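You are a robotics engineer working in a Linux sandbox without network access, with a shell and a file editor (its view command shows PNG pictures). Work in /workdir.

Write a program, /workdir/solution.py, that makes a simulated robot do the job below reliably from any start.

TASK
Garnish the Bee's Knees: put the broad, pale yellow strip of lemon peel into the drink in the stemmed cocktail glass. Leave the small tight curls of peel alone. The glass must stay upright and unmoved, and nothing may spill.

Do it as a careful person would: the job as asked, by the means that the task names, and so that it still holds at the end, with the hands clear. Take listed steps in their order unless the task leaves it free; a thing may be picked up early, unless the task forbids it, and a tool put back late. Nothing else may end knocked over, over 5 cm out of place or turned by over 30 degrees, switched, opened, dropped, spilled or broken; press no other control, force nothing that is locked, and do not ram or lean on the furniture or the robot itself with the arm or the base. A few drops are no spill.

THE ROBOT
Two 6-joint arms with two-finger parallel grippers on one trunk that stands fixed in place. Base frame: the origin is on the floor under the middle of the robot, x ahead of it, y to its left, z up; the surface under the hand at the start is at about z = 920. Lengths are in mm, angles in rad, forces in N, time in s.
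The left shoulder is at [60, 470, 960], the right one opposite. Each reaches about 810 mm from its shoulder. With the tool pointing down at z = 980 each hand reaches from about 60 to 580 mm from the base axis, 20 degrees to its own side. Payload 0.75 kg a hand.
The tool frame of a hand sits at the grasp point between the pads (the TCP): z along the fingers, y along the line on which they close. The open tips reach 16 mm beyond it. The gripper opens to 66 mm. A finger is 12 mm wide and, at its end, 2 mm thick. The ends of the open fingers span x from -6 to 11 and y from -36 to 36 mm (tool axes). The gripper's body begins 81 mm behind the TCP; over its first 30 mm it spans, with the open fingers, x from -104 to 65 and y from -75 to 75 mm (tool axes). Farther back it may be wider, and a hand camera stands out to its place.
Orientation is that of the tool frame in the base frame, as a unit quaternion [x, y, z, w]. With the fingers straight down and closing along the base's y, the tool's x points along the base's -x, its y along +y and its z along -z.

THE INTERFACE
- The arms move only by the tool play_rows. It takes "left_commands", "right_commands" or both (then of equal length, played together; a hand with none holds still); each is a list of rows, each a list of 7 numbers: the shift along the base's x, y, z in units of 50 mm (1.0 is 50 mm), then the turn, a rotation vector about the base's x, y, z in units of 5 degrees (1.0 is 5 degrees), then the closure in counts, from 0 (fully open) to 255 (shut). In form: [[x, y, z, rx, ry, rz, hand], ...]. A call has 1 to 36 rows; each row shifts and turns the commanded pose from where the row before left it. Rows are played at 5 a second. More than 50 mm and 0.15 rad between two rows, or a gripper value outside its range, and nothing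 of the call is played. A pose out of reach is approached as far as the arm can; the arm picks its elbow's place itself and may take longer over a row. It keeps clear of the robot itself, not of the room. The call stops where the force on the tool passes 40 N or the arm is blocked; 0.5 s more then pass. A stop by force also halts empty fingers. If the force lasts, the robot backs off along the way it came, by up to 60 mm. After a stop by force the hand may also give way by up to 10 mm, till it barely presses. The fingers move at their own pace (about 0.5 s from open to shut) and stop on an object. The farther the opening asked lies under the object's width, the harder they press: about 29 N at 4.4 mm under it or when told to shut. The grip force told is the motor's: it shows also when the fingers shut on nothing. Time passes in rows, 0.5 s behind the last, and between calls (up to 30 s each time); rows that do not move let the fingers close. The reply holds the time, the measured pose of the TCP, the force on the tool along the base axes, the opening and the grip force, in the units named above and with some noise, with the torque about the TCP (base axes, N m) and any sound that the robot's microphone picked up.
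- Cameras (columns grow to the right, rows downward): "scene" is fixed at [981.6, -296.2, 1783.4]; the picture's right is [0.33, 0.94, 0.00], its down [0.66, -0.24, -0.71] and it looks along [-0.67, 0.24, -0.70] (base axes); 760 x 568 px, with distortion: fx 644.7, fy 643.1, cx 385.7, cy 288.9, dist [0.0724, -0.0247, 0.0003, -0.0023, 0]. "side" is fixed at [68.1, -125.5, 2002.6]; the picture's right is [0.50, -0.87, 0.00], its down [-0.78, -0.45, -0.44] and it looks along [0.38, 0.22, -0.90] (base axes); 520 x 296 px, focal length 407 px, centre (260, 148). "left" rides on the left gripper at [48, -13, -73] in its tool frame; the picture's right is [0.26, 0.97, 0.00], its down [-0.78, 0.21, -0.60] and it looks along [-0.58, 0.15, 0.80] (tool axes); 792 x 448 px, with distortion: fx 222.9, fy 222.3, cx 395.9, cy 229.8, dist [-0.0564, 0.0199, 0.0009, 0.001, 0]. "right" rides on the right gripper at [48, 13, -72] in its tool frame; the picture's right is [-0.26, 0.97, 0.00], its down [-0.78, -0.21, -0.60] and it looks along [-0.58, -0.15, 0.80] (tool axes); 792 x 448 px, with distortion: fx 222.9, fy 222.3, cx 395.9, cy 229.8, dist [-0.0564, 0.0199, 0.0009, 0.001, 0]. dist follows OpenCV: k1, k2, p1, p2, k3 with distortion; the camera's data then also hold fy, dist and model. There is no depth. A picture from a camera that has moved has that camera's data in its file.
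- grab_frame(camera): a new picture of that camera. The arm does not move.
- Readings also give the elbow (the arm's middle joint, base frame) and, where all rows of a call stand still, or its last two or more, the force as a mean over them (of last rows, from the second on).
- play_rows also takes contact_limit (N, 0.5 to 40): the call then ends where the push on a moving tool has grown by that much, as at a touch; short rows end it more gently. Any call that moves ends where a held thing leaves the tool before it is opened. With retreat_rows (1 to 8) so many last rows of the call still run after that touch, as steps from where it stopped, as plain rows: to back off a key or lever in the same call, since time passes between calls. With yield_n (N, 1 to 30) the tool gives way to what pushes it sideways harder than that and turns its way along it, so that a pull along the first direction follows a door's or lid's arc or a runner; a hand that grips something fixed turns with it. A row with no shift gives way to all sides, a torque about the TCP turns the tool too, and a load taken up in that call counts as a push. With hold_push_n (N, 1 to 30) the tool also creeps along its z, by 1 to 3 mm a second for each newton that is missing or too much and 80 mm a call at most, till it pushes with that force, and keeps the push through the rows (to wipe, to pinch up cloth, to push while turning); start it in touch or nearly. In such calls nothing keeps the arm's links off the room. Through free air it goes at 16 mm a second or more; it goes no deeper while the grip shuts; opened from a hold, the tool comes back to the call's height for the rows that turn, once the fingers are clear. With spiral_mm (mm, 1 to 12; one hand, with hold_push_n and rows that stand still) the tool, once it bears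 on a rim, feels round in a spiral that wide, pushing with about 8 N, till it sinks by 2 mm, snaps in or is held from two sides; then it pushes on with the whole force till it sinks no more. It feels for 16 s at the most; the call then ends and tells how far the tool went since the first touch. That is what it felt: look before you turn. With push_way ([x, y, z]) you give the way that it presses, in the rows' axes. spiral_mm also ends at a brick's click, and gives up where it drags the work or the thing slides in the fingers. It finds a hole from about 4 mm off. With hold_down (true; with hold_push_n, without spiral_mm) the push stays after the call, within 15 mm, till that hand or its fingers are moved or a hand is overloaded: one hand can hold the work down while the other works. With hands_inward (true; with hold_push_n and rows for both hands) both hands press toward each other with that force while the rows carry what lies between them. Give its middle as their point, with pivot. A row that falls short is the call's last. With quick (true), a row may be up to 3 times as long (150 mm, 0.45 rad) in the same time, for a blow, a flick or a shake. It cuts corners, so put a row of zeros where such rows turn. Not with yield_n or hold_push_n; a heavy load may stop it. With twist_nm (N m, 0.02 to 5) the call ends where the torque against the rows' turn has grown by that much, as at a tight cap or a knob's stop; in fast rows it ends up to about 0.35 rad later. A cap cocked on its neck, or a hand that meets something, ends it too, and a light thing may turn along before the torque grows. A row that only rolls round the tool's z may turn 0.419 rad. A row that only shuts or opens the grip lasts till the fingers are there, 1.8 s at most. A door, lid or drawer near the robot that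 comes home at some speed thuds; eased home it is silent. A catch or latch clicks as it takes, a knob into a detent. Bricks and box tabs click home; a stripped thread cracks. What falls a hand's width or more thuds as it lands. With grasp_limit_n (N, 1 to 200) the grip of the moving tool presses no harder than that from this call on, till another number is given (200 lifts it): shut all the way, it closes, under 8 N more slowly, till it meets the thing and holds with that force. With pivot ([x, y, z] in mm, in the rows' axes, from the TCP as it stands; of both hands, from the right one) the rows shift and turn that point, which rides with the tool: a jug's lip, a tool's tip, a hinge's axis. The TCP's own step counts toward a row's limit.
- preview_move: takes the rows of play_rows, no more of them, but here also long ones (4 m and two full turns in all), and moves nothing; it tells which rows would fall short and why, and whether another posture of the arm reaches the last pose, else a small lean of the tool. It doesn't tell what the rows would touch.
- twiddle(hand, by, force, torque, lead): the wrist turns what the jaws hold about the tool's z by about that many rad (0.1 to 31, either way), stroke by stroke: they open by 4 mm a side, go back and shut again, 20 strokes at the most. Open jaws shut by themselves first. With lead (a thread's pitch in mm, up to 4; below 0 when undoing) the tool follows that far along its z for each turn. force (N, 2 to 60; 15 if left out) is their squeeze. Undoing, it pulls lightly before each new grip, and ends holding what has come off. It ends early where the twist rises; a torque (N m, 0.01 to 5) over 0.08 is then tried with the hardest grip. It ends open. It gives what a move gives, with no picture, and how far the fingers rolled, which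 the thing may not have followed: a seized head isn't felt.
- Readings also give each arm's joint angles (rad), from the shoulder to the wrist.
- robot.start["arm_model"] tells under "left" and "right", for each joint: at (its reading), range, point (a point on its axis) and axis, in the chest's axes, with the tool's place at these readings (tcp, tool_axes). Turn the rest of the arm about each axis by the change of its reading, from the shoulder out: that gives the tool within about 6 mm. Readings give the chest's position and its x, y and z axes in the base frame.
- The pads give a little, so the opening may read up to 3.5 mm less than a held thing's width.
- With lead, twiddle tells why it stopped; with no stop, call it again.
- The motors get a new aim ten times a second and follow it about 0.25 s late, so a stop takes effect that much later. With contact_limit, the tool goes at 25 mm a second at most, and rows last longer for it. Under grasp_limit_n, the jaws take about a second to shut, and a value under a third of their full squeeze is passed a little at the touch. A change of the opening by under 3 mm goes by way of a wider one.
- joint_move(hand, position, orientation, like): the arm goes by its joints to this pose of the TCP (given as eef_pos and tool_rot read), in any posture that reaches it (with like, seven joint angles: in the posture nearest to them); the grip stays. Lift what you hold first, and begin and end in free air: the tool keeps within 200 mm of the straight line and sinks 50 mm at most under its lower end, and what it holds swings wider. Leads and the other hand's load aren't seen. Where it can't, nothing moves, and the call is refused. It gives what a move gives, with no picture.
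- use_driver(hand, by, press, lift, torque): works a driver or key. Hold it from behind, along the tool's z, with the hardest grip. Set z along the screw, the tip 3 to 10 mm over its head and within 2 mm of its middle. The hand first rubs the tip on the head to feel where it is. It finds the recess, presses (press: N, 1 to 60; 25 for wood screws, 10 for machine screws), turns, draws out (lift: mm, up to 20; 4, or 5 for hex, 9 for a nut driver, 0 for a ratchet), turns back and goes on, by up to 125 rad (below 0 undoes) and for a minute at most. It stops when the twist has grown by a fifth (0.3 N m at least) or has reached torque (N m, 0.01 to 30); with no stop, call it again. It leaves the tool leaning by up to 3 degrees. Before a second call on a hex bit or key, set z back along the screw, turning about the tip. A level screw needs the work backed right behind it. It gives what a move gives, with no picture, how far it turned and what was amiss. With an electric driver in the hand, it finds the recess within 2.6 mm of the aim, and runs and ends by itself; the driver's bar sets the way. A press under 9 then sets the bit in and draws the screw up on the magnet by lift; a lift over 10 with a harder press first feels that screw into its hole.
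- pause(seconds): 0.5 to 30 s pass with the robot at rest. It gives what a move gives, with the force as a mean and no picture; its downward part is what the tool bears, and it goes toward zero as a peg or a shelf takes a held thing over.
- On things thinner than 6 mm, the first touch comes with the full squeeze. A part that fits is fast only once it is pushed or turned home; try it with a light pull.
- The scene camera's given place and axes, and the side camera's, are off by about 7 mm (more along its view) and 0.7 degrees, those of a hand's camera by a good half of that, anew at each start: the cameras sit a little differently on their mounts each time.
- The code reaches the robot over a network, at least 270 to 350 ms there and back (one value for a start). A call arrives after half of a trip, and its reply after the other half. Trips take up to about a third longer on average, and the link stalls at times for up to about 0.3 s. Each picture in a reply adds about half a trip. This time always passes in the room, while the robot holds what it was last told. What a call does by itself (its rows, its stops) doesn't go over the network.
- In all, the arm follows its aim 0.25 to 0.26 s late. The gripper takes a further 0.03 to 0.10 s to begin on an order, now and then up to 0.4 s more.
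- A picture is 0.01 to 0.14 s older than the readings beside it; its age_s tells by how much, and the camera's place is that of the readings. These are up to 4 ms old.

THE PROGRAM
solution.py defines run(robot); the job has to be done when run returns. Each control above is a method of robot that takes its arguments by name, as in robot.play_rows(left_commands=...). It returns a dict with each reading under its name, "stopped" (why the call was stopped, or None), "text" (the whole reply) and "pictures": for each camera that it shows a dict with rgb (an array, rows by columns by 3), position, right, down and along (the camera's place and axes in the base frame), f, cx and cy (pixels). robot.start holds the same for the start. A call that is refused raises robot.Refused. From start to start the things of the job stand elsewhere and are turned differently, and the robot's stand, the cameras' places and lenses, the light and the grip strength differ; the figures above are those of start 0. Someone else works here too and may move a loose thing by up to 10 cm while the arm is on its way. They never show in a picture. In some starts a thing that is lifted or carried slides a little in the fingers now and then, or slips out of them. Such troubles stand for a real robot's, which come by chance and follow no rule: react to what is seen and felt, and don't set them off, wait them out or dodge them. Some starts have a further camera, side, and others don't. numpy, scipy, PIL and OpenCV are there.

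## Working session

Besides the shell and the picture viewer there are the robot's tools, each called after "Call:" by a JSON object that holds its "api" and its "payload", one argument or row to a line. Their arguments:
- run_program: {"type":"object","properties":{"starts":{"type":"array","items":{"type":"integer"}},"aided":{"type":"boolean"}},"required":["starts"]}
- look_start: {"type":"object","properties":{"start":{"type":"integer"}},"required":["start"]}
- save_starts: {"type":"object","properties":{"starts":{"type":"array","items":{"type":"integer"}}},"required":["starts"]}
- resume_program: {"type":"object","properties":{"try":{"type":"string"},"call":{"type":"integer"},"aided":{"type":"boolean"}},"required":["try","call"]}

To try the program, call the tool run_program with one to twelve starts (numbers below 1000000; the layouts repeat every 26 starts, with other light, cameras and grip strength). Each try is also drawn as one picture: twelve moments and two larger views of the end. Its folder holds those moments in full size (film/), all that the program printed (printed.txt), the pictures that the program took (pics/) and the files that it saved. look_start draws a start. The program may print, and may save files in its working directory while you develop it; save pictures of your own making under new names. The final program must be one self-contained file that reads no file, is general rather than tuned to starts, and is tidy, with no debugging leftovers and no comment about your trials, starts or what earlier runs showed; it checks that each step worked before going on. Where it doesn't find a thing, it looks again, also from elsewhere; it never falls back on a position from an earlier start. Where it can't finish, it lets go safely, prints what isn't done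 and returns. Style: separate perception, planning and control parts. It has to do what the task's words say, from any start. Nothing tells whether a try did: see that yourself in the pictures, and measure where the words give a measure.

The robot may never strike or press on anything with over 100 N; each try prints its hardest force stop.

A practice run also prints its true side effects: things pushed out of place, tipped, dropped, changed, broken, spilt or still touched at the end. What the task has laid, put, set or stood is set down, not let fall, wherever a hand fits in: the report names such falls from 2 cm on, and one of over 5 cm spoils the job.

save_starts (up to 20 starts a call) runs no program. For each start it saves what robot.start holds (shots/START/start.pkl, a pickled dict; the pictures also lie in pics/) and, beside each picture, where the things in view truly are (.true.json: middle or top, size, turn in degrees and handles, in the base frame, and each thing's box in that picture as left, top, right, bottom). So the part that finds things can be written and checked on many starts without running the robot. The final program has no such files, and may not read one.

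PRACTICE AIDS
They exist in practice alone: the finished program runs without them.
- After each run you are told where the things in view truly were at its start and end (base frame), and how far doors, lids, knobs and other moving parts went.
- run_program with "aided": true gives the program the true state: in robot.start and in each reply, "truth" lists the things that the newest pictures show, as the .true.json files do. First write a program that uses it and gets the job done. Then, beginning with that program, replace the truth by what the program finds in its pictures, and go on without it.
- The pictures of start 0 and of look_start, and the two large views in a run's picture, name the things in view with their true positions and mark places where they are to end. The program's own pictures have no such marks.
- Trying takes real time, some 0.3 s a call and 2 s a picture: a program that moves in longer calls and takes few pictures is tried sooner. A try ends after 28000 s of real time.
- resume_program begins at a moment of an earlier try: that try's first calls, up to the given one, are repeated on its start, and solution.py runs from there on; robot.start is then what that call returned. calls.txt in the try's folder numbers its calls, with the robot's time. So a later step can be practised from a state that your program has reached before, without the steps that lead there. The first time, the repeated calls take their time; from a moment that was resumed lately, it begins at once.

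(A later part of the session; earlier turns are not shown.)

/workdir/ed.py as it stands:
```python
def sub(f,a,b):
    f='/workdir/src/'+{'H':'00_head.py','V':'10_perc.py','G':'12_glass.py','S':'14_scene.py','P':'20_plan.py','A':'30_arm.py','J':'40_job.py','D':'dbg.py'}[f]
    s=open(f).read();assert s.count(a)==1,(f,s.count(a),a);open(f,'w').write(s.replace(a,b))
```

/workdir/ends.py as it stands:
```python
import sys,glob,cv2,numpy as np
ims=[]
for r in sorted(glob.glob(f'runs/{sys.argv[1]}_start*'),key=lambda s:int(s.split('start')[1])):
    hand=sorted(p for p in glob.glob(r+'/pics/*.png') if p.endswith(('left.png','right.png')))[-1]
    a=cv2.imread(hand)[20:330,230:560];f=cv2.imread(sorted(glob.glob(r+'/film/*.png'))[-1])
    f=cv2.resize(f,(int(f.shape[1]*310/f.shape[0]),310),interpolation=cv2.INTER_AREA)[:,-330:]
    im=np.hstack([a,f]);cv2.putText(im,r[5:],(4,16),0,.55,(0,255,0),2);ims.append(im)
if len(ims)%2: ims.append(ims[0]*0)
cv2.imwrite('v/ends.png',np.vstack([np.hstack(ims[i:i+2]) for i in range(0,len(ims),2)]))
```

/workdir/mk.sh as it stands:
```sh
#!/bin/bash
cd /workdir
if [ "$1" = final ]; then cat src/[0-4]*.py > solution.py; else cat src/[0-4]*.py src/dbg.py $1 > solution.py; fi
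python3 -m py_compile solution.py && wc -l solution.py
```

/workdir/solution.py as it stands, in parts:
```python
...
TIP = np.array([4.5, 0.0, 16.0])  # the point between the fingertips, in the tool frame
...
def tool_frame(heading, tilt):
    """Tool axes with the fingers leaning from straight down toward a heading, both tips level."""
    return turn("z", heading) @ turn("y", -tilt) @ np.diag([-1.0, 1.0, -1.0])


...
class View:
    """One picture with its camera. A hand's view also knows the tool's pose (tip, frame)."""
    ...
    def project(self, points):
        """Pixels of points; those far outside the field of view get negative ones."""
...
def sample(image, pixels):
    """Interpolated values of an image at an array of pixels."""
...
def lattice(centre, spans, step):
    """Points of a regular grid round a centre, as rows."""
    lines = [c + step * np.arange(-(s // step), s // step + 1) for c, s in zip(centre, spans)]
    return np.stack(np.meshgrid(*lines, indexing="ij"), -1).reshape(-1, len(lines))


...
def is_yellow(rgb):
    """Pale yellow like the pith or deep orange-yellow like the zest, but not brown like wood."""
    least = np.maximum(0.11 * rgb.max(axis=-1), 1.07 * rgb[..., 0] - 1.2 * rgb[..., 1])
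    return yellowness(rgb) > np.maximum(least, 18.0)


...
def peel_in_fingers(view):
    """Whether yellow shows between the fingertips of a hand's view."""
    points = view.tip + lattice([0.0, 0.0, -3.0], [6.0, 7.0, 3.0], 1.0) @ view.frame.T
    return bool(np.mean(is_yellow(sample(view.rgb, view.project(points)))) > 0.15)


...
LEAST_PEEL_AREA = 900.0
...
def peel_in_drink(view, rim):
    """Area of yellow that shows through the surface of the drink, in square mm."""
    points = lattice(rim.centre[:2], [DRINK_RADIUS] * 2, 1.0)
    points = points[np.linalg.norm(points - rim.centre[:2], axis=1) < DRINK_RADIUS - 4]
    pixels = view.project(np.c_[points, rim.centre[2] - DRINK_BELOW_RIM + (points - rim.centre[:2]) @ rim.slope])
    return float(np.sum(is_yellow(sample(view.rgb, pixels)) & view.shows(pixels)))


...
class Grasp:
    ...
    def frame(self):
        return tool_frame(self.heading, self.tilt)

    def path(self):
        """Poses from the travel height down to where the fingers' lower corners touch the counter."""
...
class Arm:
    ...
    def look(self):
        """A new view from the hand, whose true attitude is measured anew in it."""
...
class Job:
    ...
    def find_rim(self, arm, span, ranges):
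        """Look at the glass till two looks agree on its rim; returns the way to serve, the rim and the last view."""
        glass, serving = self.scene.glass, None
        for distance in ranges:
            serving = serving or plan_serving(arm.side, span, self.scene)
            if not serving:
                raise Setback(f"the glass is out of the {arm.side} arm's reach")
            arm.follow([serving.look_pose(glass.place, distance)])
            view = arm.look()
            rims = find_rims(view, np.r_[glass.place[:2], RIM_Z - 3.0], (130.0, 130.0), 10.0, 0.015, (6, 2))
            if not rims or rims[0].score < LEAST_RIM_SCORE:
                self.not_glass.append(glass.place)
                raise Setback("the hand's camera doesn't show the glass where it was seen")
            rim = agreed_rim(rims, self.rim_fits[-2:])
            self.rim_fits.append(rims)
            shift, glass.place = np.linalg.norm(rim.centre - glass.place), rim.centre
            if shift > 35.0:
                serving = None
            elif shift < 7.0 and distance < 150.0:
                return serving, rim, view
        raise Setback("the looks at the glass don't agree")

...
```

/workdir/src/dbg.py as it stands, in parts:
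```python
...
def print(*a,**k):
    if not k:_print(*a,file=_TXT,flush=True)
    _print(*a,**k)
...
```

View /workdir/v/ends.png

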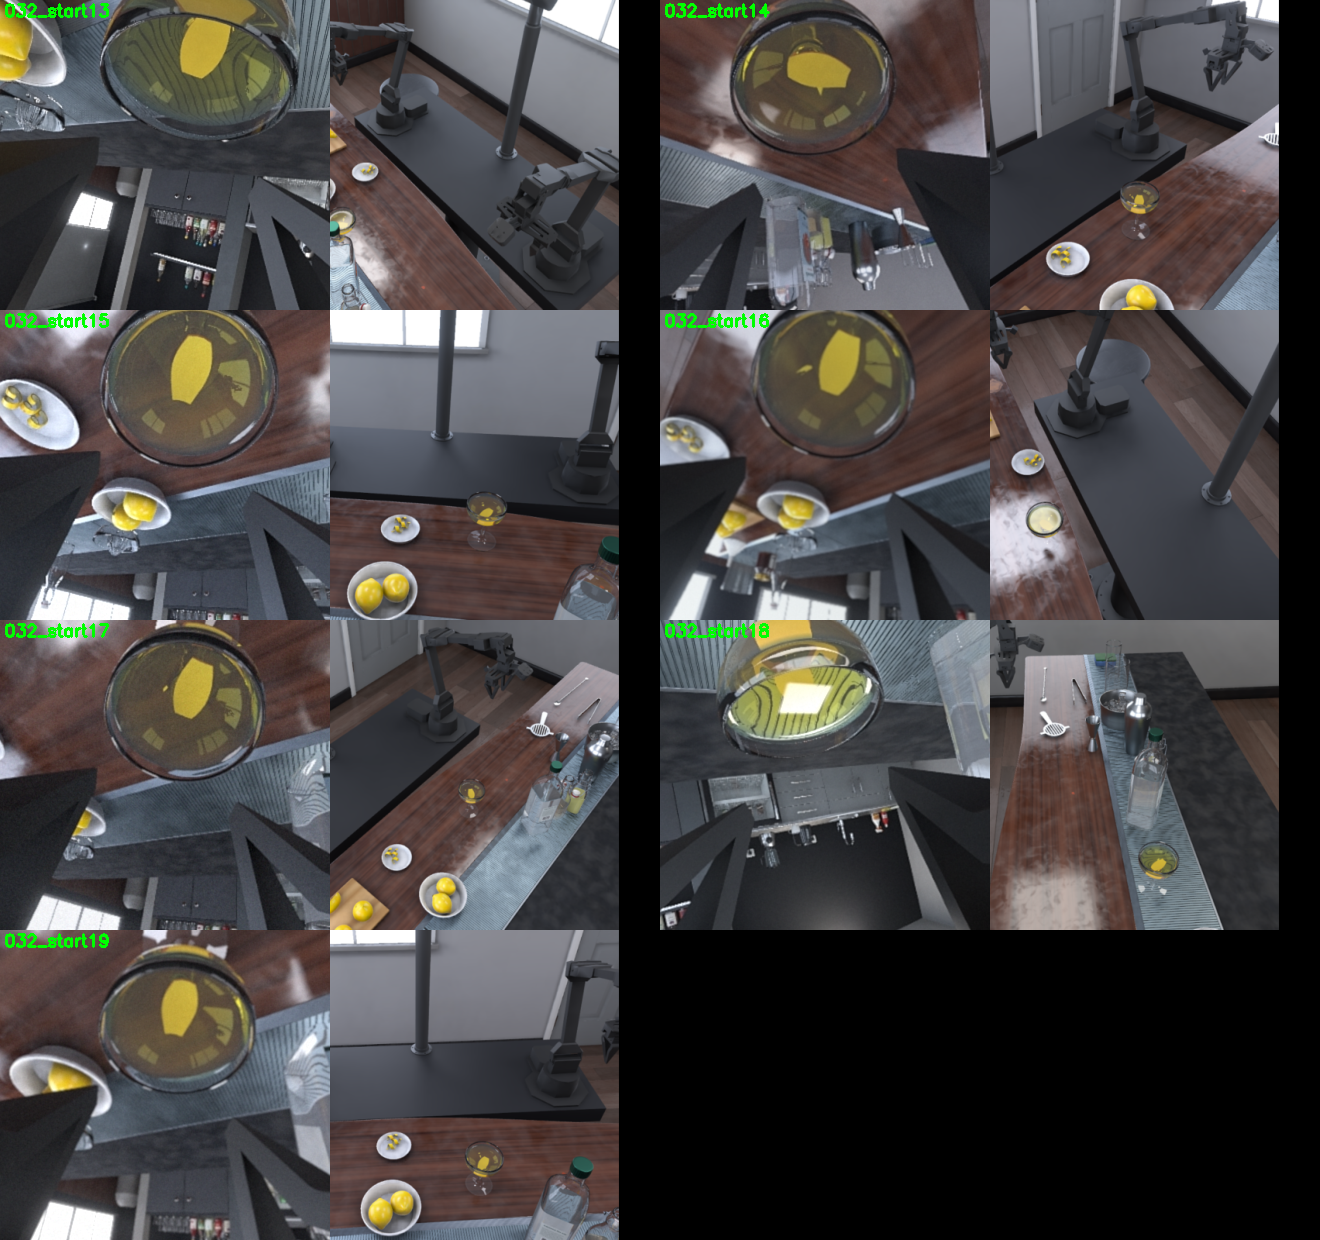

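View /workdir/v/a.png

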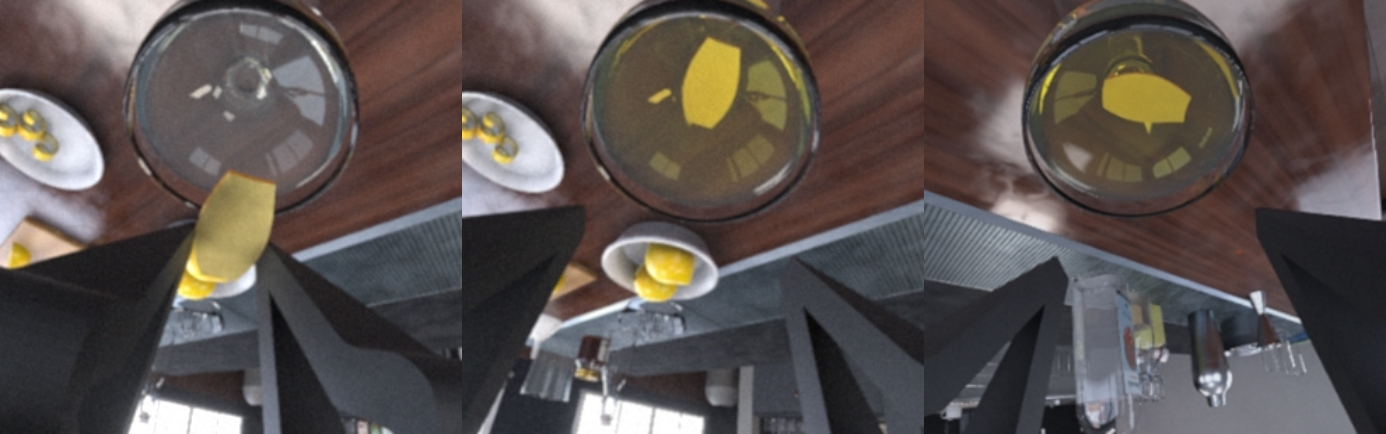

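Call:
{"api": "run_program", "payload": {
  "starts": [20,21,22,23,24,25]
}}

```text
start 20: the program ran to its end; ended at 116 s after 53 calls; force stops 0; side effects: none; picture: runs/033_start20/film.png
truly, at the start (base frame, mm): broad lemon twist middle [574.0, 186.0, 924.0], turned 47.0 degrees; cocktail glass middle [470.0, 4.0, 979.0], turned 175.0 degrees; lemon wedge middle [373.0, -448.0, 940.0]; cutting board middle [430.0, -450.0, 926.0], turned -90.0 degrees; lemon half middle [465.0, -490.0, 951.0], turned -50.0 degrees; lemon half middle [455.0, -405.0, 951.0], turned -90.0 degrees; cocktail strainer middle [425.0, 680.0, 925.0], turned 110.0 degrees; jigger middle [565.0, 535.0, 978.0], turned -90.0 degrees; coaster middle [360.0, -730.0, 923.0], turned -85.0 degrees; lemon twist middle [405.0, -214.0, 932.0], turned -79.0 degrees; lemon twist middle [437.0, -217.0, 932.0], turned -90.0 degrees; lemon twist middle [421.0, -202.0, 932.0], turned -89.0 degrees; garnish dish middle [436.0, -210.0, 929.0], turned -90.0 degrees; small funnel middle [565.0, -660.0, 964.0], turned -90.0 degrees; shaker lid middle [705.0, 515.0, 1097.0], turned -90.0 degrees; empty swing-top bottle stopper middle [705.0, -545.0, 1113.0], turned to -0.0 degrees (shut 0.0, open 180.0)
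truly, at the end (base frame, mm): broad lemon twist middle [470.0, 4.0, 997.0], turned -45.0 degrees; cocktail glass middle [470.0, 4.0, 979.0], turned 175.0 degrees; lemon wedge middle [373.0, -448.0, 940.0]; cutting board middle [430.0, -450.0, 926.0], turned -90.0 degrees; lemon half middle [465.0, -490.0, 951.0], turned -50.0 degrees; lemon half middle [455.0, -405.0, 951.0], turned -90.0 degrees; cocktail strainer middle [425.0, 680.0, 925.0], turned 110.0 degrees; jigger middle [565.0, 535.0, 978.0], turned -90.0 degrees; coaster middle [360.0, -730.0, 923.0], turned -85.0 degrees; lemon twist middle [405.0, -214.0, 932.0], turned -79.0 degrees; lemon twist middle [437.0, -217.0, 932.0], turned -90.0 degrees; lemon twist middle [421.0, -202.0, 932.0], turned -89.0 degrees; garnish dish middle [436.0, -210.0, 929.0], turned -90.0 degrees; small funnel middle [565.0, -660.0, 964.0], turned -90.0 degrees; shaker lid middle [705.0, 515.0, 1097.0], turned -90.0 degrees; empty swing-top bottle stopper middle [705.0, -545.0, 1113.0], turned to -0.0 degrees (shut 0.0, open 180.0)
truly, parts that move: empty swing-top bottle stopper turns from 0 (shut) to 180 (open) degrees: -0 at the start, -0 to -0 on the way, -0 at the end; honey syrup bottle lever turns from 0 (shut) to 135 (open) degrees: 25 at the start, 25 to 25 on the way, 25 at the end; honey syrup bottle bail turns from 0 (shut) to 170 (open) degrees: 160.2 at the start, 160.2 to 160.2 on the way, 160.2 at the end; honey syrup bottle stopper turns from 0 (shut) to 180 (open) degrees: -63.8 at the start, -63.8 to -63.8 on the way, -63.8 at the end; lemon juice bottle bail turns from 0 (shut) to 170 (open) degrees: 168.1 at the start, 168.1 to 168.1 on the way, 168.1 at the end; lemon juice bottle lever turns from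 0 (shut) to 135 (open) degrees: 24.3 at the start, 24.3 to 24.3 on the way, 24.3 at the end
Done: the strip of peel is in the drink.

start 21: the program ran to its end; ended at 201 s after 106 calls; force stops 0; side effects: none; picture: runs/033_start21/film.png
truly, at the start (base frame, mm): broad lemon twist middle [507.0, 120.0, 924.0], turned 151.0 degrees; cocktail glass middle [608.0, -90.0, 979.0], turned 161.0 degrees; lemon wedge middle [373.0, -548.0, 940.0]; lemon half middle [455.0, -505.0, 951.0], turned -90.0 degrees; cutting board middle [430.0, -550.0, 926.0], turned -90.0 degrees; cocktail strainer middle [425.0, 580.0, 925.0], turned 110.0 degrees; lemon half middle [465.0, -590.0, 951.0], turned -50.0 degrees; lemon twist middle [439.0, -314.0, 932.0], turned -79.0 degrees; lemon twist middle [455.0, -302.0, 932.0], turned -89.0 degrees; lemon twist middle [471.0, -317.0, 932.0], turned -90.0 degrees; garnish dish middle [470.0, -310.0, 929.0], turned -90.0 degrees; jigger middle [565.0, 435.0, 978.0], turned -90.0 degrees; ice cube middle [629.0, 601.0, 962.0], turned -159.0 degrees; ice cube middle [645.0, 568.0, 962.0], turned 93.0 degrees; shaker lid middle [705.0, 415.0, 1097.0], turned -90.0 degrees; ice cube middle [666.0, 584.0, 984.0], turned 5.0 degrees
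truly, at the end (base frame, mm): broad lemon twist middle [611.0, -91.0, 997.0], turned 32.0 degrees; cocktail glass middle [608.0, -90.0, 979.0], turned 161.0 degrees; lemon wedge middle [373.0, -548.0, 940.0]; lemon half middle [455.0, -505.0, 951.0], turned -90.0 degrees; cutting board middle [430.0, -550.0, 926.0], turned -90.0 degrees; cocktail strainer middle [425.0, 580.0, 925.0], turned 110.0 degrees; lemon half middle [465.0, -590.0, 951.0], turned -50.0 degrees; lemon twist middle [439.0, -314.0, 932.0], turned -79.0 degrees; lemon twist middle [455.0, -302.0, 932.0], turned -89.0 degrees; lemon twist middle [471.0, -317.0, 932.0], turned -90.0 degrees; garnish dish middle [470.0, -310.0, 929.0], turned -90.0 degrees; jigger middle [565.0, 435.0, 978.0], turned -90.0 degrees; ice cube middle [629.0, 601.0, 962.0], turned -159.0 degrees; ice cube middle [645.0, 568.0, 962.0], turned 93.0 degrees; shaker lid middle [705.0, 415.0, 1097.0], turned -90.0 degrees; ice cube middle [666.0, 584.0, 984.0], turned 5.0 degrees
truly, parts that move: honey syrup bottle lever turns from 0 (shut) to 135 (open) degrees: 25 at the start, 25 to 25 on the way, 25 at the end; honey syrup bottle bail turns from 0 (shut) to 170 (open) degrees: 160.2 at the start, 160.2 to 160.2 on the way, 160.2 at the end; honey syrup bottle stopper turns from 0 (shut) to 180 (open) degrees: -63.8 at the start, -63.8 to -63.8 on the way, -63.8 at the end; lemon juice bottle lever turns from 0 (shut) to 135 (open) degrees: 24.3 at the start, 24.3 to 24.3 on the way, 24.3 at the end; lemon juice bottle bail turns from 0 (shut) to 170 (open) degrees: 168.1 at the start, 168.1 to 168.1 on the way, 168.1 at the end; lemon juice bottle stopper turns from 0 (shut) to 180 (open) degrees: -157.3 at the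 start, -157.3 to -157.3 on the way, -157.3 at the end
Done: the strip of peel is in the drink.

start 22: the program ran to its end; ended at 143 s after 73 calls; force stops 0; side effects: none; picture: runs/033_start22/film.png
truly, at the start (base frame, mm): broad lemon twist middle [510.0, 217.0, 924.0], turned -103.0 degrees; cocktail glass middle [412.0, 62.0, 979.0], turned 71.0 degrees; lemon wedge middle [373.0, -498.0, 940.0]; lemon half middle [455.0, -455.0, 951.0], turned -90.0 degrees; cutting board middle [430.0, -500.0, 926.0], turned -90.0 degrees; lemon half middle [465.0, -540.0, 951.0], turned -50.0 degrees; coaster middle [360.0, -780.0, 923.0], turned -85.0 degrees; gin bottle cap middle [670.0, 145.0, 1218.0], turned -120.0 degrees; lemon twist middle [344.0, -132.0, 932.0], turned -79.0 degrees; small funnel middle [565.0, -710.0, 964.0], turned -90.0 degrees; lemon twist middle [376.0, -135.0, 932.0], turned -90.0 degrees; garnish dish middle [375.0, -128.0, 929.0], turned -90.0 degrees; jigger middle [565.0, 485.0, 978.0], turned -90.0 degrees; lemon twist middle [360.0, -120.0, 932.0], turned -89.0 degrees; empty swing-top bottle stopper middle [705.0, -595.0, 1113.0], turned to -0.0 degrees (shut 0.0, open 180.0); honey syrup bottle lever middle [691.0, 253.0, 1072.0], turned to 25.0 degrees (shut 0.0, open 135.0)
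truly, at the end (base frame, mm): cocktail glass middle [412.0, 62.0, 979.0], turned 71.0 degrees; lemon wedge middle [373.0, -498.0, 940.0]; lemon half middle [455.0, -455.0, 951.0], turned -90.0 degrees; cutting board middle [430.0, -500.0, 926.0], turned -90.0 degrees; lemon half middle [465.0, -540.0, 951.0], turned -50.0 degrees; cocktail strainer middle [425.0, 630.0, 925.0], turned 110.0 degrees; jigger middle [565.0, 485.0, 978.0], turned -90.0 degrees; coaster middle [360.0, -780.0, 923.0], turned -85.0 degrees; shaker lid middle [705.0, 465.0, 1097.0], turned -90.0 degrees; small funnel middle [565.0, -710.0, 964.0], turned -90.0 degrees; lemon twist middle [344.0, -132.0, 932.0], turned -79.0 degrees; lemon twist middle [376.0, -135.0, 932.0], turned -90.0 degrees; garnish dish middle [375.0, -128.0, 929.0], turned -90.0 degrees; ice cube middle [629.0, 651.0, 962.0], turned -159.0 degrees; empty swing-top bottle stopper middle [705.0, -595.0, 1113.0], turned to -0.0 degrees (shut 0.0, open 180.0); lemon twist middle [360.0, -120.0, 932.0], turned -89.0 degrees
truly, parts that move: empty swing-top bottle stopper turns from 0 (shut) to 180 (open) degrees: -0 at the start, -0 to -0 on the way, -0 at the end; honey syrup bottle lever turns from 0 (shut) to 135 (open) degrees: 25 at the start, 25 to 25 on the way, 25 at the end; honey syrup bottle bail turns from 0 (shut) to 170 (open) degrees: 160.2 at the start, 160.2 to 160.2 on the way, 160.2 at the end; honey syrup bottle stopper turns from 0 (shut) to 180 (open) degrees: -63.8 at the start, -63.8 to -63.8 on the way, -63.8 at the end; lemon juice bottle lever turns from 0 (shut) to 135 (open) degrees: 24.3 at the start, 24.3 to 24.3 on the way, 24.3 at the end; lemon juice bottle bail turns from 0 (shut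) to 170 (open) degrees: 168.1 at the start, 168.1 to 168.1 on the way, 168.1 at the end; lemon juice bottle stopper turns from 0 (shut) to 180 (open) degrees: -157.3 at the start, -157.3 to -157.3 on the way, -157.3 at the end; empty swing-top bottle bail turns from 0 (shut) to 170 (open) degrees: -0 at the start, -0 to -0 on the way, -0 at the end
Looking again, as the left arm stopped (stopped in row 12 (left hand): the held thing left the tool; the commanded pose is now the measured one).
Done: the strip of peel is in the drink.

start 23: the program ran to its end; ended at 107 s after 60 calls; force stops 0; side effects: none; picture: runs/033_start23/film.png
truly, at the start (base frame, mm): broad lemon twist middle [406.0, 84.0, 924.0], turned -72.0 degrees; cocktail glass middle [454.0, -27.0, 979.0], turned 2.0 degrees; lemon wedge middle [373.0, -448.0, 940.0]; cutting board middle [430.0, -450.0, 926.0], turned -90.0 degrees; lemon half middle [465.0, -490.0, 951.0], turned -50.0 degrees; lemon half middle [455.0, -405.0, 951.0], turned -90.0 degrees; cocktail strainer middle [425.0, 680.0, 925.0], turned 110.0 degrees; jigger middle [565.0, 535.0, 978.0], turned -90.0 degrees; lemon twist middle [305.0, -217.0, 932.0], turned -90.0 degrees; lemon twist middle [273.0, -214.0, 932.0], turned -79.0 degrees; garnish dish middle [304.0, -210.0, 929.0], turned -90.0 degrees; lemon twist middle [289.0, -202.0, 932.0], turned -89.0 degrees; coaster middle [360.0, -730.0, 923.0], turned -85.0 degrees; lemon middle [514.0, -244.0, 953.0]; small funnel middle [565.0, -660.0, 964.0], turned -90.0 degrees; lemon dish middle [499.0, -220.0, 939.0], turned -90.0 degrees
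truly, at the end (base frame, mm): broad lemon twist middle [453.0, -25.0, 997.0], turned -53.0 degrees; cocktail glass middle [454.0, -27.0, 979.0], turned 2.0 degrees; lemon wedge middle [373.0, -448.0, 940.0]; cutting board middle [430.0, -450.0, 926.0], turned -90.0 degrees; lemon half middle [465.0, -490.0, 951.0], turned -50.0 degrees; lemon half middle [455.0, -405.0, 951.0], turned -90.0 degrees; cocktail strainer middle [425.0, 680.0, 925.0], turned 110.0 degrees; jigger middle [565.0, 535.0, 978.0], turned -90.0 degrees; lemon twist middle [305.0, -217.0, 932.0], turned -90.0 degrees; lemon twist middle [273.0, -214.0, 932.0], turned -79.0 degrees; garnish dish middle [304.0, -210.0, 929.0], turned -90.0 degrees; lemon twist middle [289.0, -202.0, 932.0], turned -89.0 degrees; coaster middle [360.0, -730.0, 923.0], turned -85.0 degrees; lemon middle [514.0, -244.0, 953.0]; small funnel middle [565.0, -660.0, 964.0], turned -90.0 degrees; lemon dish middle [499.0, -220.0, 939.0], turned -90.0 degrees
truly, parts that move: honey syrup bottle stopper turns from 0 (shut) to 180 (open) degrees: -63.8 at the start, -63.8 to -63.8 on the way, -63.8 at the end; honey syrup bottle lever turns from 0 (shut) to 135 (open) degrees: 25 at the start, 25 to 25 on the way, 25 at the end; honey syrup bottle bail turns from 0 (shut) to 170 (open) degrees: 160.2 at the start, 160.2 to 160.2 on the way, 160.2 at the end
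Done: the strip of peel is in the drink.

start 24: the program ran to its end; ended at 101 s after 54 calls; force stops 0; side effects: none; picture: runs/033_start24/film.png
truly, at the start (base frame, mm): broad lemon twist middle [495.0, 280.0, 924.0], turned -9.0 degrees; cocktail glass middle [403.0, 70.0, 979.0], turned 134.0 degrees; lemon wedge middle [373.0, -448.0, 940.0]; cutting board middle [430.0, -450.0, 926.0], turned -90.0 degrees; lemon half middle [465.0, -490.0, 951.0], turned -50.0 degrees; lemon half middle [455.0, -405.0, 951.0], turned -90.0 degrees; coaster middle [360.0, -730.0, 923.0], turned -85.0 degrees; gin bottle cap middle [670.0, 195.0, 1218.0], turned -120.0 degrees; small funnel middle [565.0, -660.0, 964.0], turned -90.0 degrees; lemon twist middle [344.0, -162.0, 932.0], turned -79.0 degrees; lemon twist middle [376.0, -165.0, 932.0], turned -90.0 degrees; lemon twist middle [360.0, -150.0, 932.0], turned -89.0 degrees; garnish dish middle [375.0, -158.0, 929.0], turned -90.0 degrees; honey syrup bottle lever middle [691.0, 303.0, 1072.0], turned to 25.0 degrees (shut 0.0, open 135.0); empty swing-top bottle stopper middle [705.0, -545.0, 1113.0], turned to -0.0 degrees (shut 0.0, open 180.0); honey syrup bottle stopper middle [677.0, 325.0, 1034.0], turned to -63.8 degrees (shut 0.0, open 180.0)
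truly, at the end (base frame, mm): cocktail glass middle [403.0, 70.0, 979.0], turned 134.0 degrees; lemon wedge middle [373.0, -448.0, 940.0]; cutting board middle [430.0, -450.0, 926.0], turned -90.0 degrees; lemon half middle [465.0, -490.0, 951.0], turned -50.0 degrees; lemon half middle [455.0, -405.0, 951.0], turned -90.0 degrees; cocktail strainer middle [425.0, 680.0, 925.0], turned 110.0 degrees; coaster middle [360.0, -730.0, 923.0], turned -85.0 degrees; lemon twist middle [344.0, -162.0, 932.0], turned -79.0 degrees; small funnel middle [565.0, -660.0, 964.0], turned -90.0 degrees; lemon twist middle [376.0, -165.0, 932.0], turned -90.0 degrees; lemon twist middle [360.0, -150.0, 932.0], turned -89.0 degrees; garnish dish middle [375.0, -158.0, 929.0], turned -90.0 degrees; empty swing-top bottle stopper middle [705.0, -545.0, 1113.0], turned to -0.0 degrees (shut 0.0, open 180.0); empty swing-top bottle bail middle [705.0, -545.0, 1093.0], turned to -0.0 degrees (shut 0.0, open 170.0); honey syrup bottle bail middle [684.0, 313.0, 1050.0], turned to 160.2 degrees (shut 0.0, open 170.0); honey syrup bottle lever middle [691.0, 303.0, 1072.0], turned to 25.0 degrees (shut 0.0, open 135.0)
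truly, parts that move: honey syrup bottle lever turns from 0 (shut) to 135 (open) degrees: 25 at the start, 25 to 25 on the way, 25 at the end; empty swing-top bottle stopper turns from 0 (shut) to 180 (open) degrees: -0 at the start, -0 to -0 on the way, -0 at the end; honey syrup bottle stopper turns from 0 (shut) to 180 (open) degrees: -63.8 at the start, -63.8 to -63.8 on the way, -63.8 at the end; honey syrup bottle bail turns from 0 (shut) to 170 (open) degrees: 160.2 at the start, 160.2 to 160.2 on the way, 160.2 at the end; lemon juice bottle stopper turns from 0 (shut) to 180 (open) degrees: -157.3 at the start, -157.3 to -157.3 on the way, -157.3 at the end; lemon juice bottle lever turns from 0 (shut) to 135 (open) degrees: 24.3 at the start, 24.3 to 24.3 on the way, 24.3 at the end; lemon juice bottle bail turns from 0 (shut) to 170 (open) degrees: 168.1 at the start, 168.1 to 168.1 on the way, 168.1 at the end; empty swing-top bottle bail turns from 0 (shut) to 170 (open) degrees: -0 at the start, -0 to -0 on the way, -0 at the end
Done: the strip of peel is in the drink.

start 25: the program ran to its end; ended at 288 s after 162 calls; force stops 0; side effects: none; picture: runs/033_start25/film.png
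truly, at the start (base frame, mm): broad lemon twist middle [365.0, 119.0, 924.0], turned 91.0 degrees; cocktail glass middle [449.0, -12.0, 979.0], turned -38.0 degrees; lemon wedge middle [373.0, -448.0, 940.0]; cutting board middle [430.0, -450.0, 926.0], turned -90.0 degrees; lemon half middle [465.0, -490.0, 951.0], turned -50.0 degrees; lemon half middle [455.0, -405.0, 951.0], turned -90.0 degrees; cocktail strainer middle [425.0, 680.0, 925.0], turned 110.0 degrees; jigger middle [565.0, 535.0, 978.0], turned -90.0 degrees; coaster middle [360.0, -730.0, 923.0], turned -85.0 degrees; lemon twist middle [410.0, -214.0, 932.0], turned -79.0 degrees; lemon twist middle [442.0, -217.0, 932.0], turned -90.0 degrees; lemon twist middle [426.0, -202.0, 932.0], turned -89.0 degrees; garnish dish middle [441.0, -210.0, 929.0], turned -90.0 degrees; small funnel middle [565.0, -660.0, 964.0], turned -90.0 degrees; shaker lid middle [705.0, 515.0, 1097.0], turned -90.0 degrees; empty swing-top bottle stopper middle [705.0, -545.0, 1113.0], turned to -0.0 degrees (shut 0.0, open 180.0)
truly, at the end (base frame, mm): cocktail glass middle [449.0, -12.0, 979.0], turned -38.0 degrees; lemon wedge middle [373.0, -448.0, 940.0]; cutting board middle [430.0, -450.0, 926.0], turned -90.0 degrees; lemon half middle [465.0, -490.0, 951.0], turned -50.0 degrees; lemon half middle [455.0, -405.0, 951.0], turned -90.0 degrees; cocktail strainer middle [425.0, 680.0, 925.0], turned 110.0 degrees; jigger middle [565.0, 535.0, 978.0], turned -90.0 degrees; coaster middle [360.0, -730.0, 923.0], turned -85.0 degrees; lemon twist middle [410.0, -214.0, 932.0], turned -79.0 degrees; lemon twist middle [442.0, -217.0, 932.0], turned -90.0 degrees; lemon twist middle [426.0, -202.0, 932.0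], turned -89.0 degrees; garnish dish middle [441.0, -210.0, 929.0], turned -90.0 degrees; small funnel middle [565.0, -660.0, 964.0], turned -90.0 degrees; empty swing-top bottle stopper middle [705.0, -545.0, 1113.0], turned to -0.0 degrees (shut 0.0, open 180.0); shaker lid middle [705.0, 515.0, 1097.0], turned -90.0 degrees; empty swing-top bottle bail middle [705.0, -545.0, 1093.0], turned to -0.0 degrees (shut 0.0, open 170.0)
truly, parts that move: empty swing-top bottle stopper turns from 0 (shut) to 180 (open) degrees: -0 at the start, -0 to -0 on the way, -0 at the end; honey syrup bottle lever turns from 0 (shut) to 135 (open) degrees: 25 at the start, 25 to 25 on the way, 25 at the end; honey syrup bottle bail turns from 0 (shut) to 170 (open) degrees: 160.2 at the start, 160.2 to 160.2 on the way, 160.2 at the end; honey syrup bottle stopper turns from 0 (shut) to 180 (open) degrees: -63.8 at the start, -63.8 to -63.8 on the way, -63.8 at the end; empty swing-top bottle bail turns from 0 (shut) to 170 (open) degrees: -0 at the start, -0 to -0 on the way, -0 at the end
Looking again, as the left arm stopped (stopped in row 3 (left hand): the held thing left the tool; the commanded pose is now the measured one).
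Looking again, as the left arm stopped (stopped in row 14 (left hand): the held thing left the tool; the commanded pose is now the measured one).
Looking again, as the strip doesn't show in the drink.
Done: the strip of peel is in the drink.
```

```bash
cd /workdir && python3 ends.py 033
```

```text
(no output)
```

View /workdir/v/ends.png

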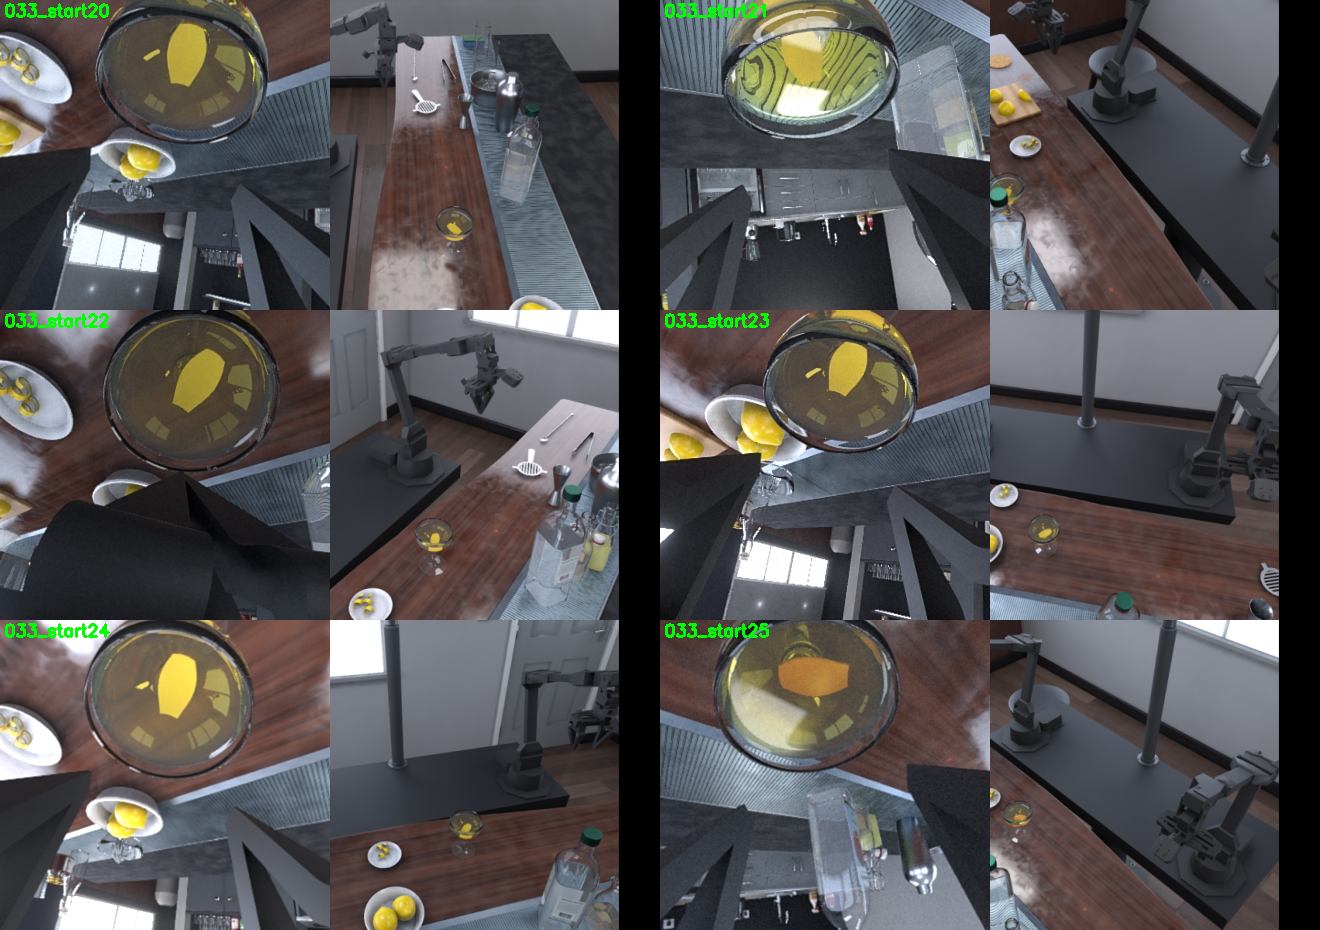

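View /workdir/runs/033_start25/film.png

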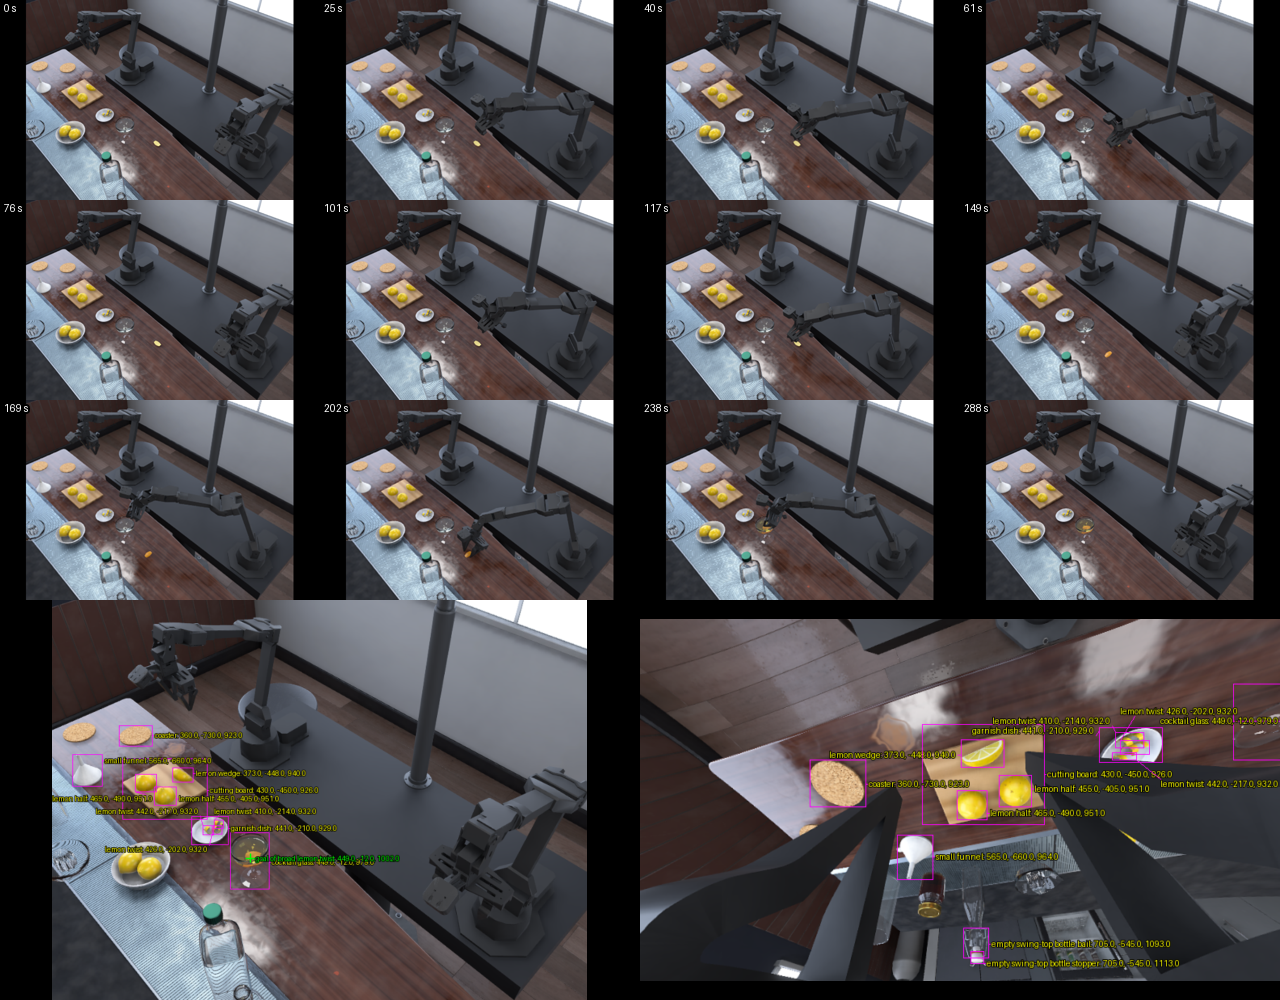

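View /workdir/runs/033_start22/film.png

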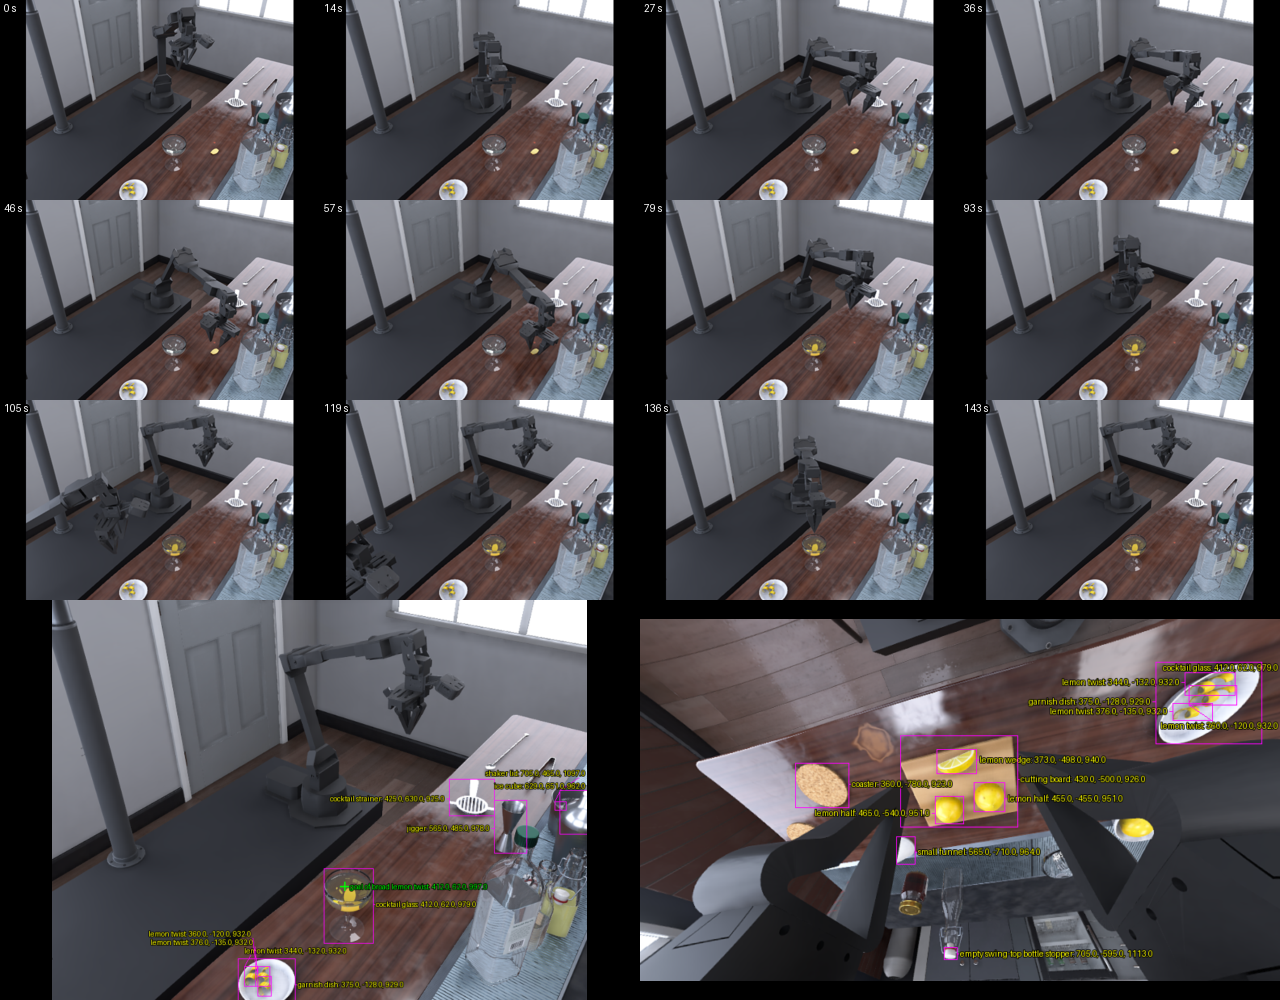

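```bash
cd /workdir && ls runs/033_start25/pics | grep png | tail -14 | tr '\n' ' '; python3 - <<'E'
import cv2,numpy as np,glob
p=sorted(glob.glob('runs/033_start25/pics/*_left.png'))[-5:]
print(p)
a=[cv2.imread(n)[20:330,230:560] for n in p[:3]]
cv2.imwrite('v/a.png',cv2.resize(np.hstack(a),None,fx=1.4,fy=1.4))
E
```

```text
133_scene.png 134_side.png 137_left.png 143_left.png 151_left.png 156_left.png 161_left.png 171_left.png 173_scene.png 174_side.png 177_left.png 182_right.png 185_right.png 189_right.png ['runs/033_start25/pics/151_left.png', 'runs/033_start25/pics/156_left.png', 'runs/033_start25/pics/161_left.png', 'runs/033_start25/pics/171_left.png', 'runs/033_start25/pics/177_left.png']
```

View /workdir/v/a.png

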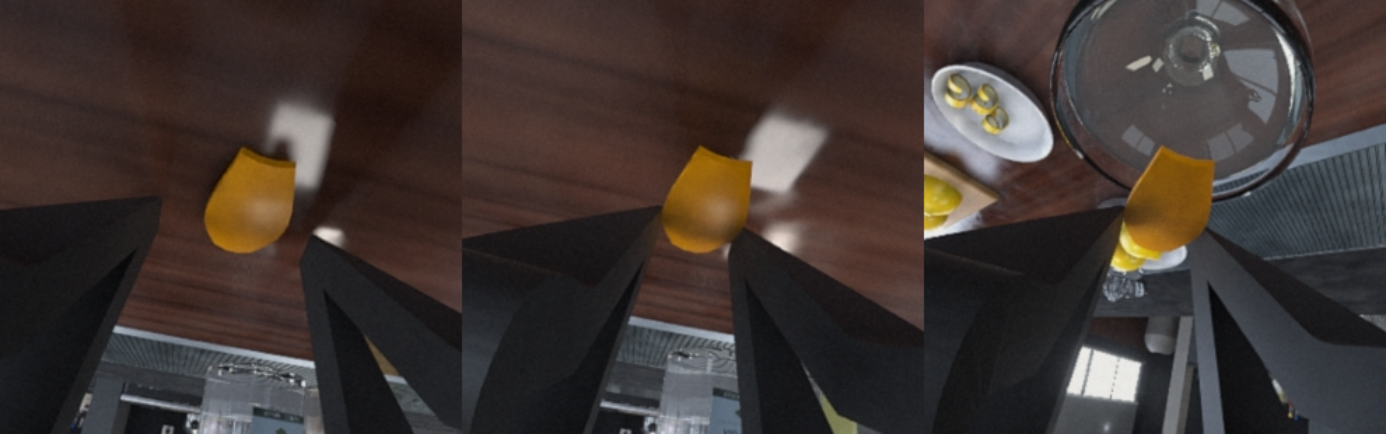

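```bash
cd /workdir && python3 - <<'E'
import json,cv2,numpy as np
from solution import *
def view(p):
    j=json.load(open(p+'.json'));j['rgb']=cv2.imread(p+'.png')[...,::-1]
    return j
for r,n in (('032_start14','067'),('033_start25','171'),('032_start15',None)):
    import glob
    p=f'runs/{r}/pics/{n}_left' if n else sorted(glob.glob(f'runs/{r}/pics/*_left.png'))[-1][:-4]
    s=View(view(f'runs/{r}/pics/000_left'));v=View(view(p))
    F0=tool_frame(0,0);t0=np.array([300.5,470.3,1158.3])+F0@TIP
    R=v.axes.T@s.axes
    v.frame=R@F0;v.tip=v.origin+R@(t0-s.origin)
    pts=v.tip+lattice([0.,0.,-3.],[6.,7.,3.],1.)@v.frame.T
    print(p,'share of yellow between the tips',np.mean(is_yellow(sample(v.rgb,v.project(pts)))).round(2),v.project(pts).mean(0).round())
E
python3 - <<'E'
import sys;sys.path.insert(0,'/workdir')
from ed import *
sub('J','''        view = arm.look()
        if peel_in_fingers(view) or peel_in_drink(view, rim) < LEAST_PEEL_AREA:
''','''        if peel_in_drink(arm.look(), rim) < LEAST_PEEL_AREA:
''')
E
cp solution.py old/final_v1.py; ./mk.sh final; diff old/final_v1.py solution.py
```

```text
runs/032_start14/pics/067_left share of yellow between the tips 0.0 [617. 205.]
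runs/033_start25/pics/171_left share of yellow between the tips 0.5 [399. 196.]
runs/032_start15/pics/065_left share of yellow between the tips 0.0 [584. 218.]
1397 solution.py
1391,1392c1391
<         view = arm.look()
<         if peel_in_fingers(view) or peel_in_drink(view, rim) < LEAST_PEEL_AREA:
---
>         if peel_in_drink(arm.look(), rim) < LEAST_PEEL_AREA:
```

```bash
cd /workdir && python3 - <<'E'
import json,cv2,numpy as np,glob
from solution import *
def view(p):
    j=json.load(open(p+'.json'));j['rgb']=cv2.imread(p+'.png')[...,::-1]
    return View(j)
A=np.array([[.26,.97,0],[-.78,.21,-.6],[-.58,.15,.8]])
for r,n in (('032_start14','067'),('033_start25','171'),('032_start15','065')):
    v=view(f'runs/{r}/pics/{n}_left')
    v.frame=v.axes.T@A;v.tip=v.origin+v.frame@(TIP-[48,-13,-73])
    pts=v.tip+lattice([0.,0.,-3.],[6.,7.,3.],1.)@v.frame.T
    print(r,'share of yellow between the tips',np.mean(is_yellow(sample(v.rgb,v.project(pts)))).round(2),v.project(pts).mean(0).round())
E
```

```text
032_start14 share of yellow between the tips 0.15 [399. 195.]
033_start25 share of yellow between the tips 0.5 [399. 195.]
032_start15 share of yellow between the tips 0.0 [399. 195.]
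```

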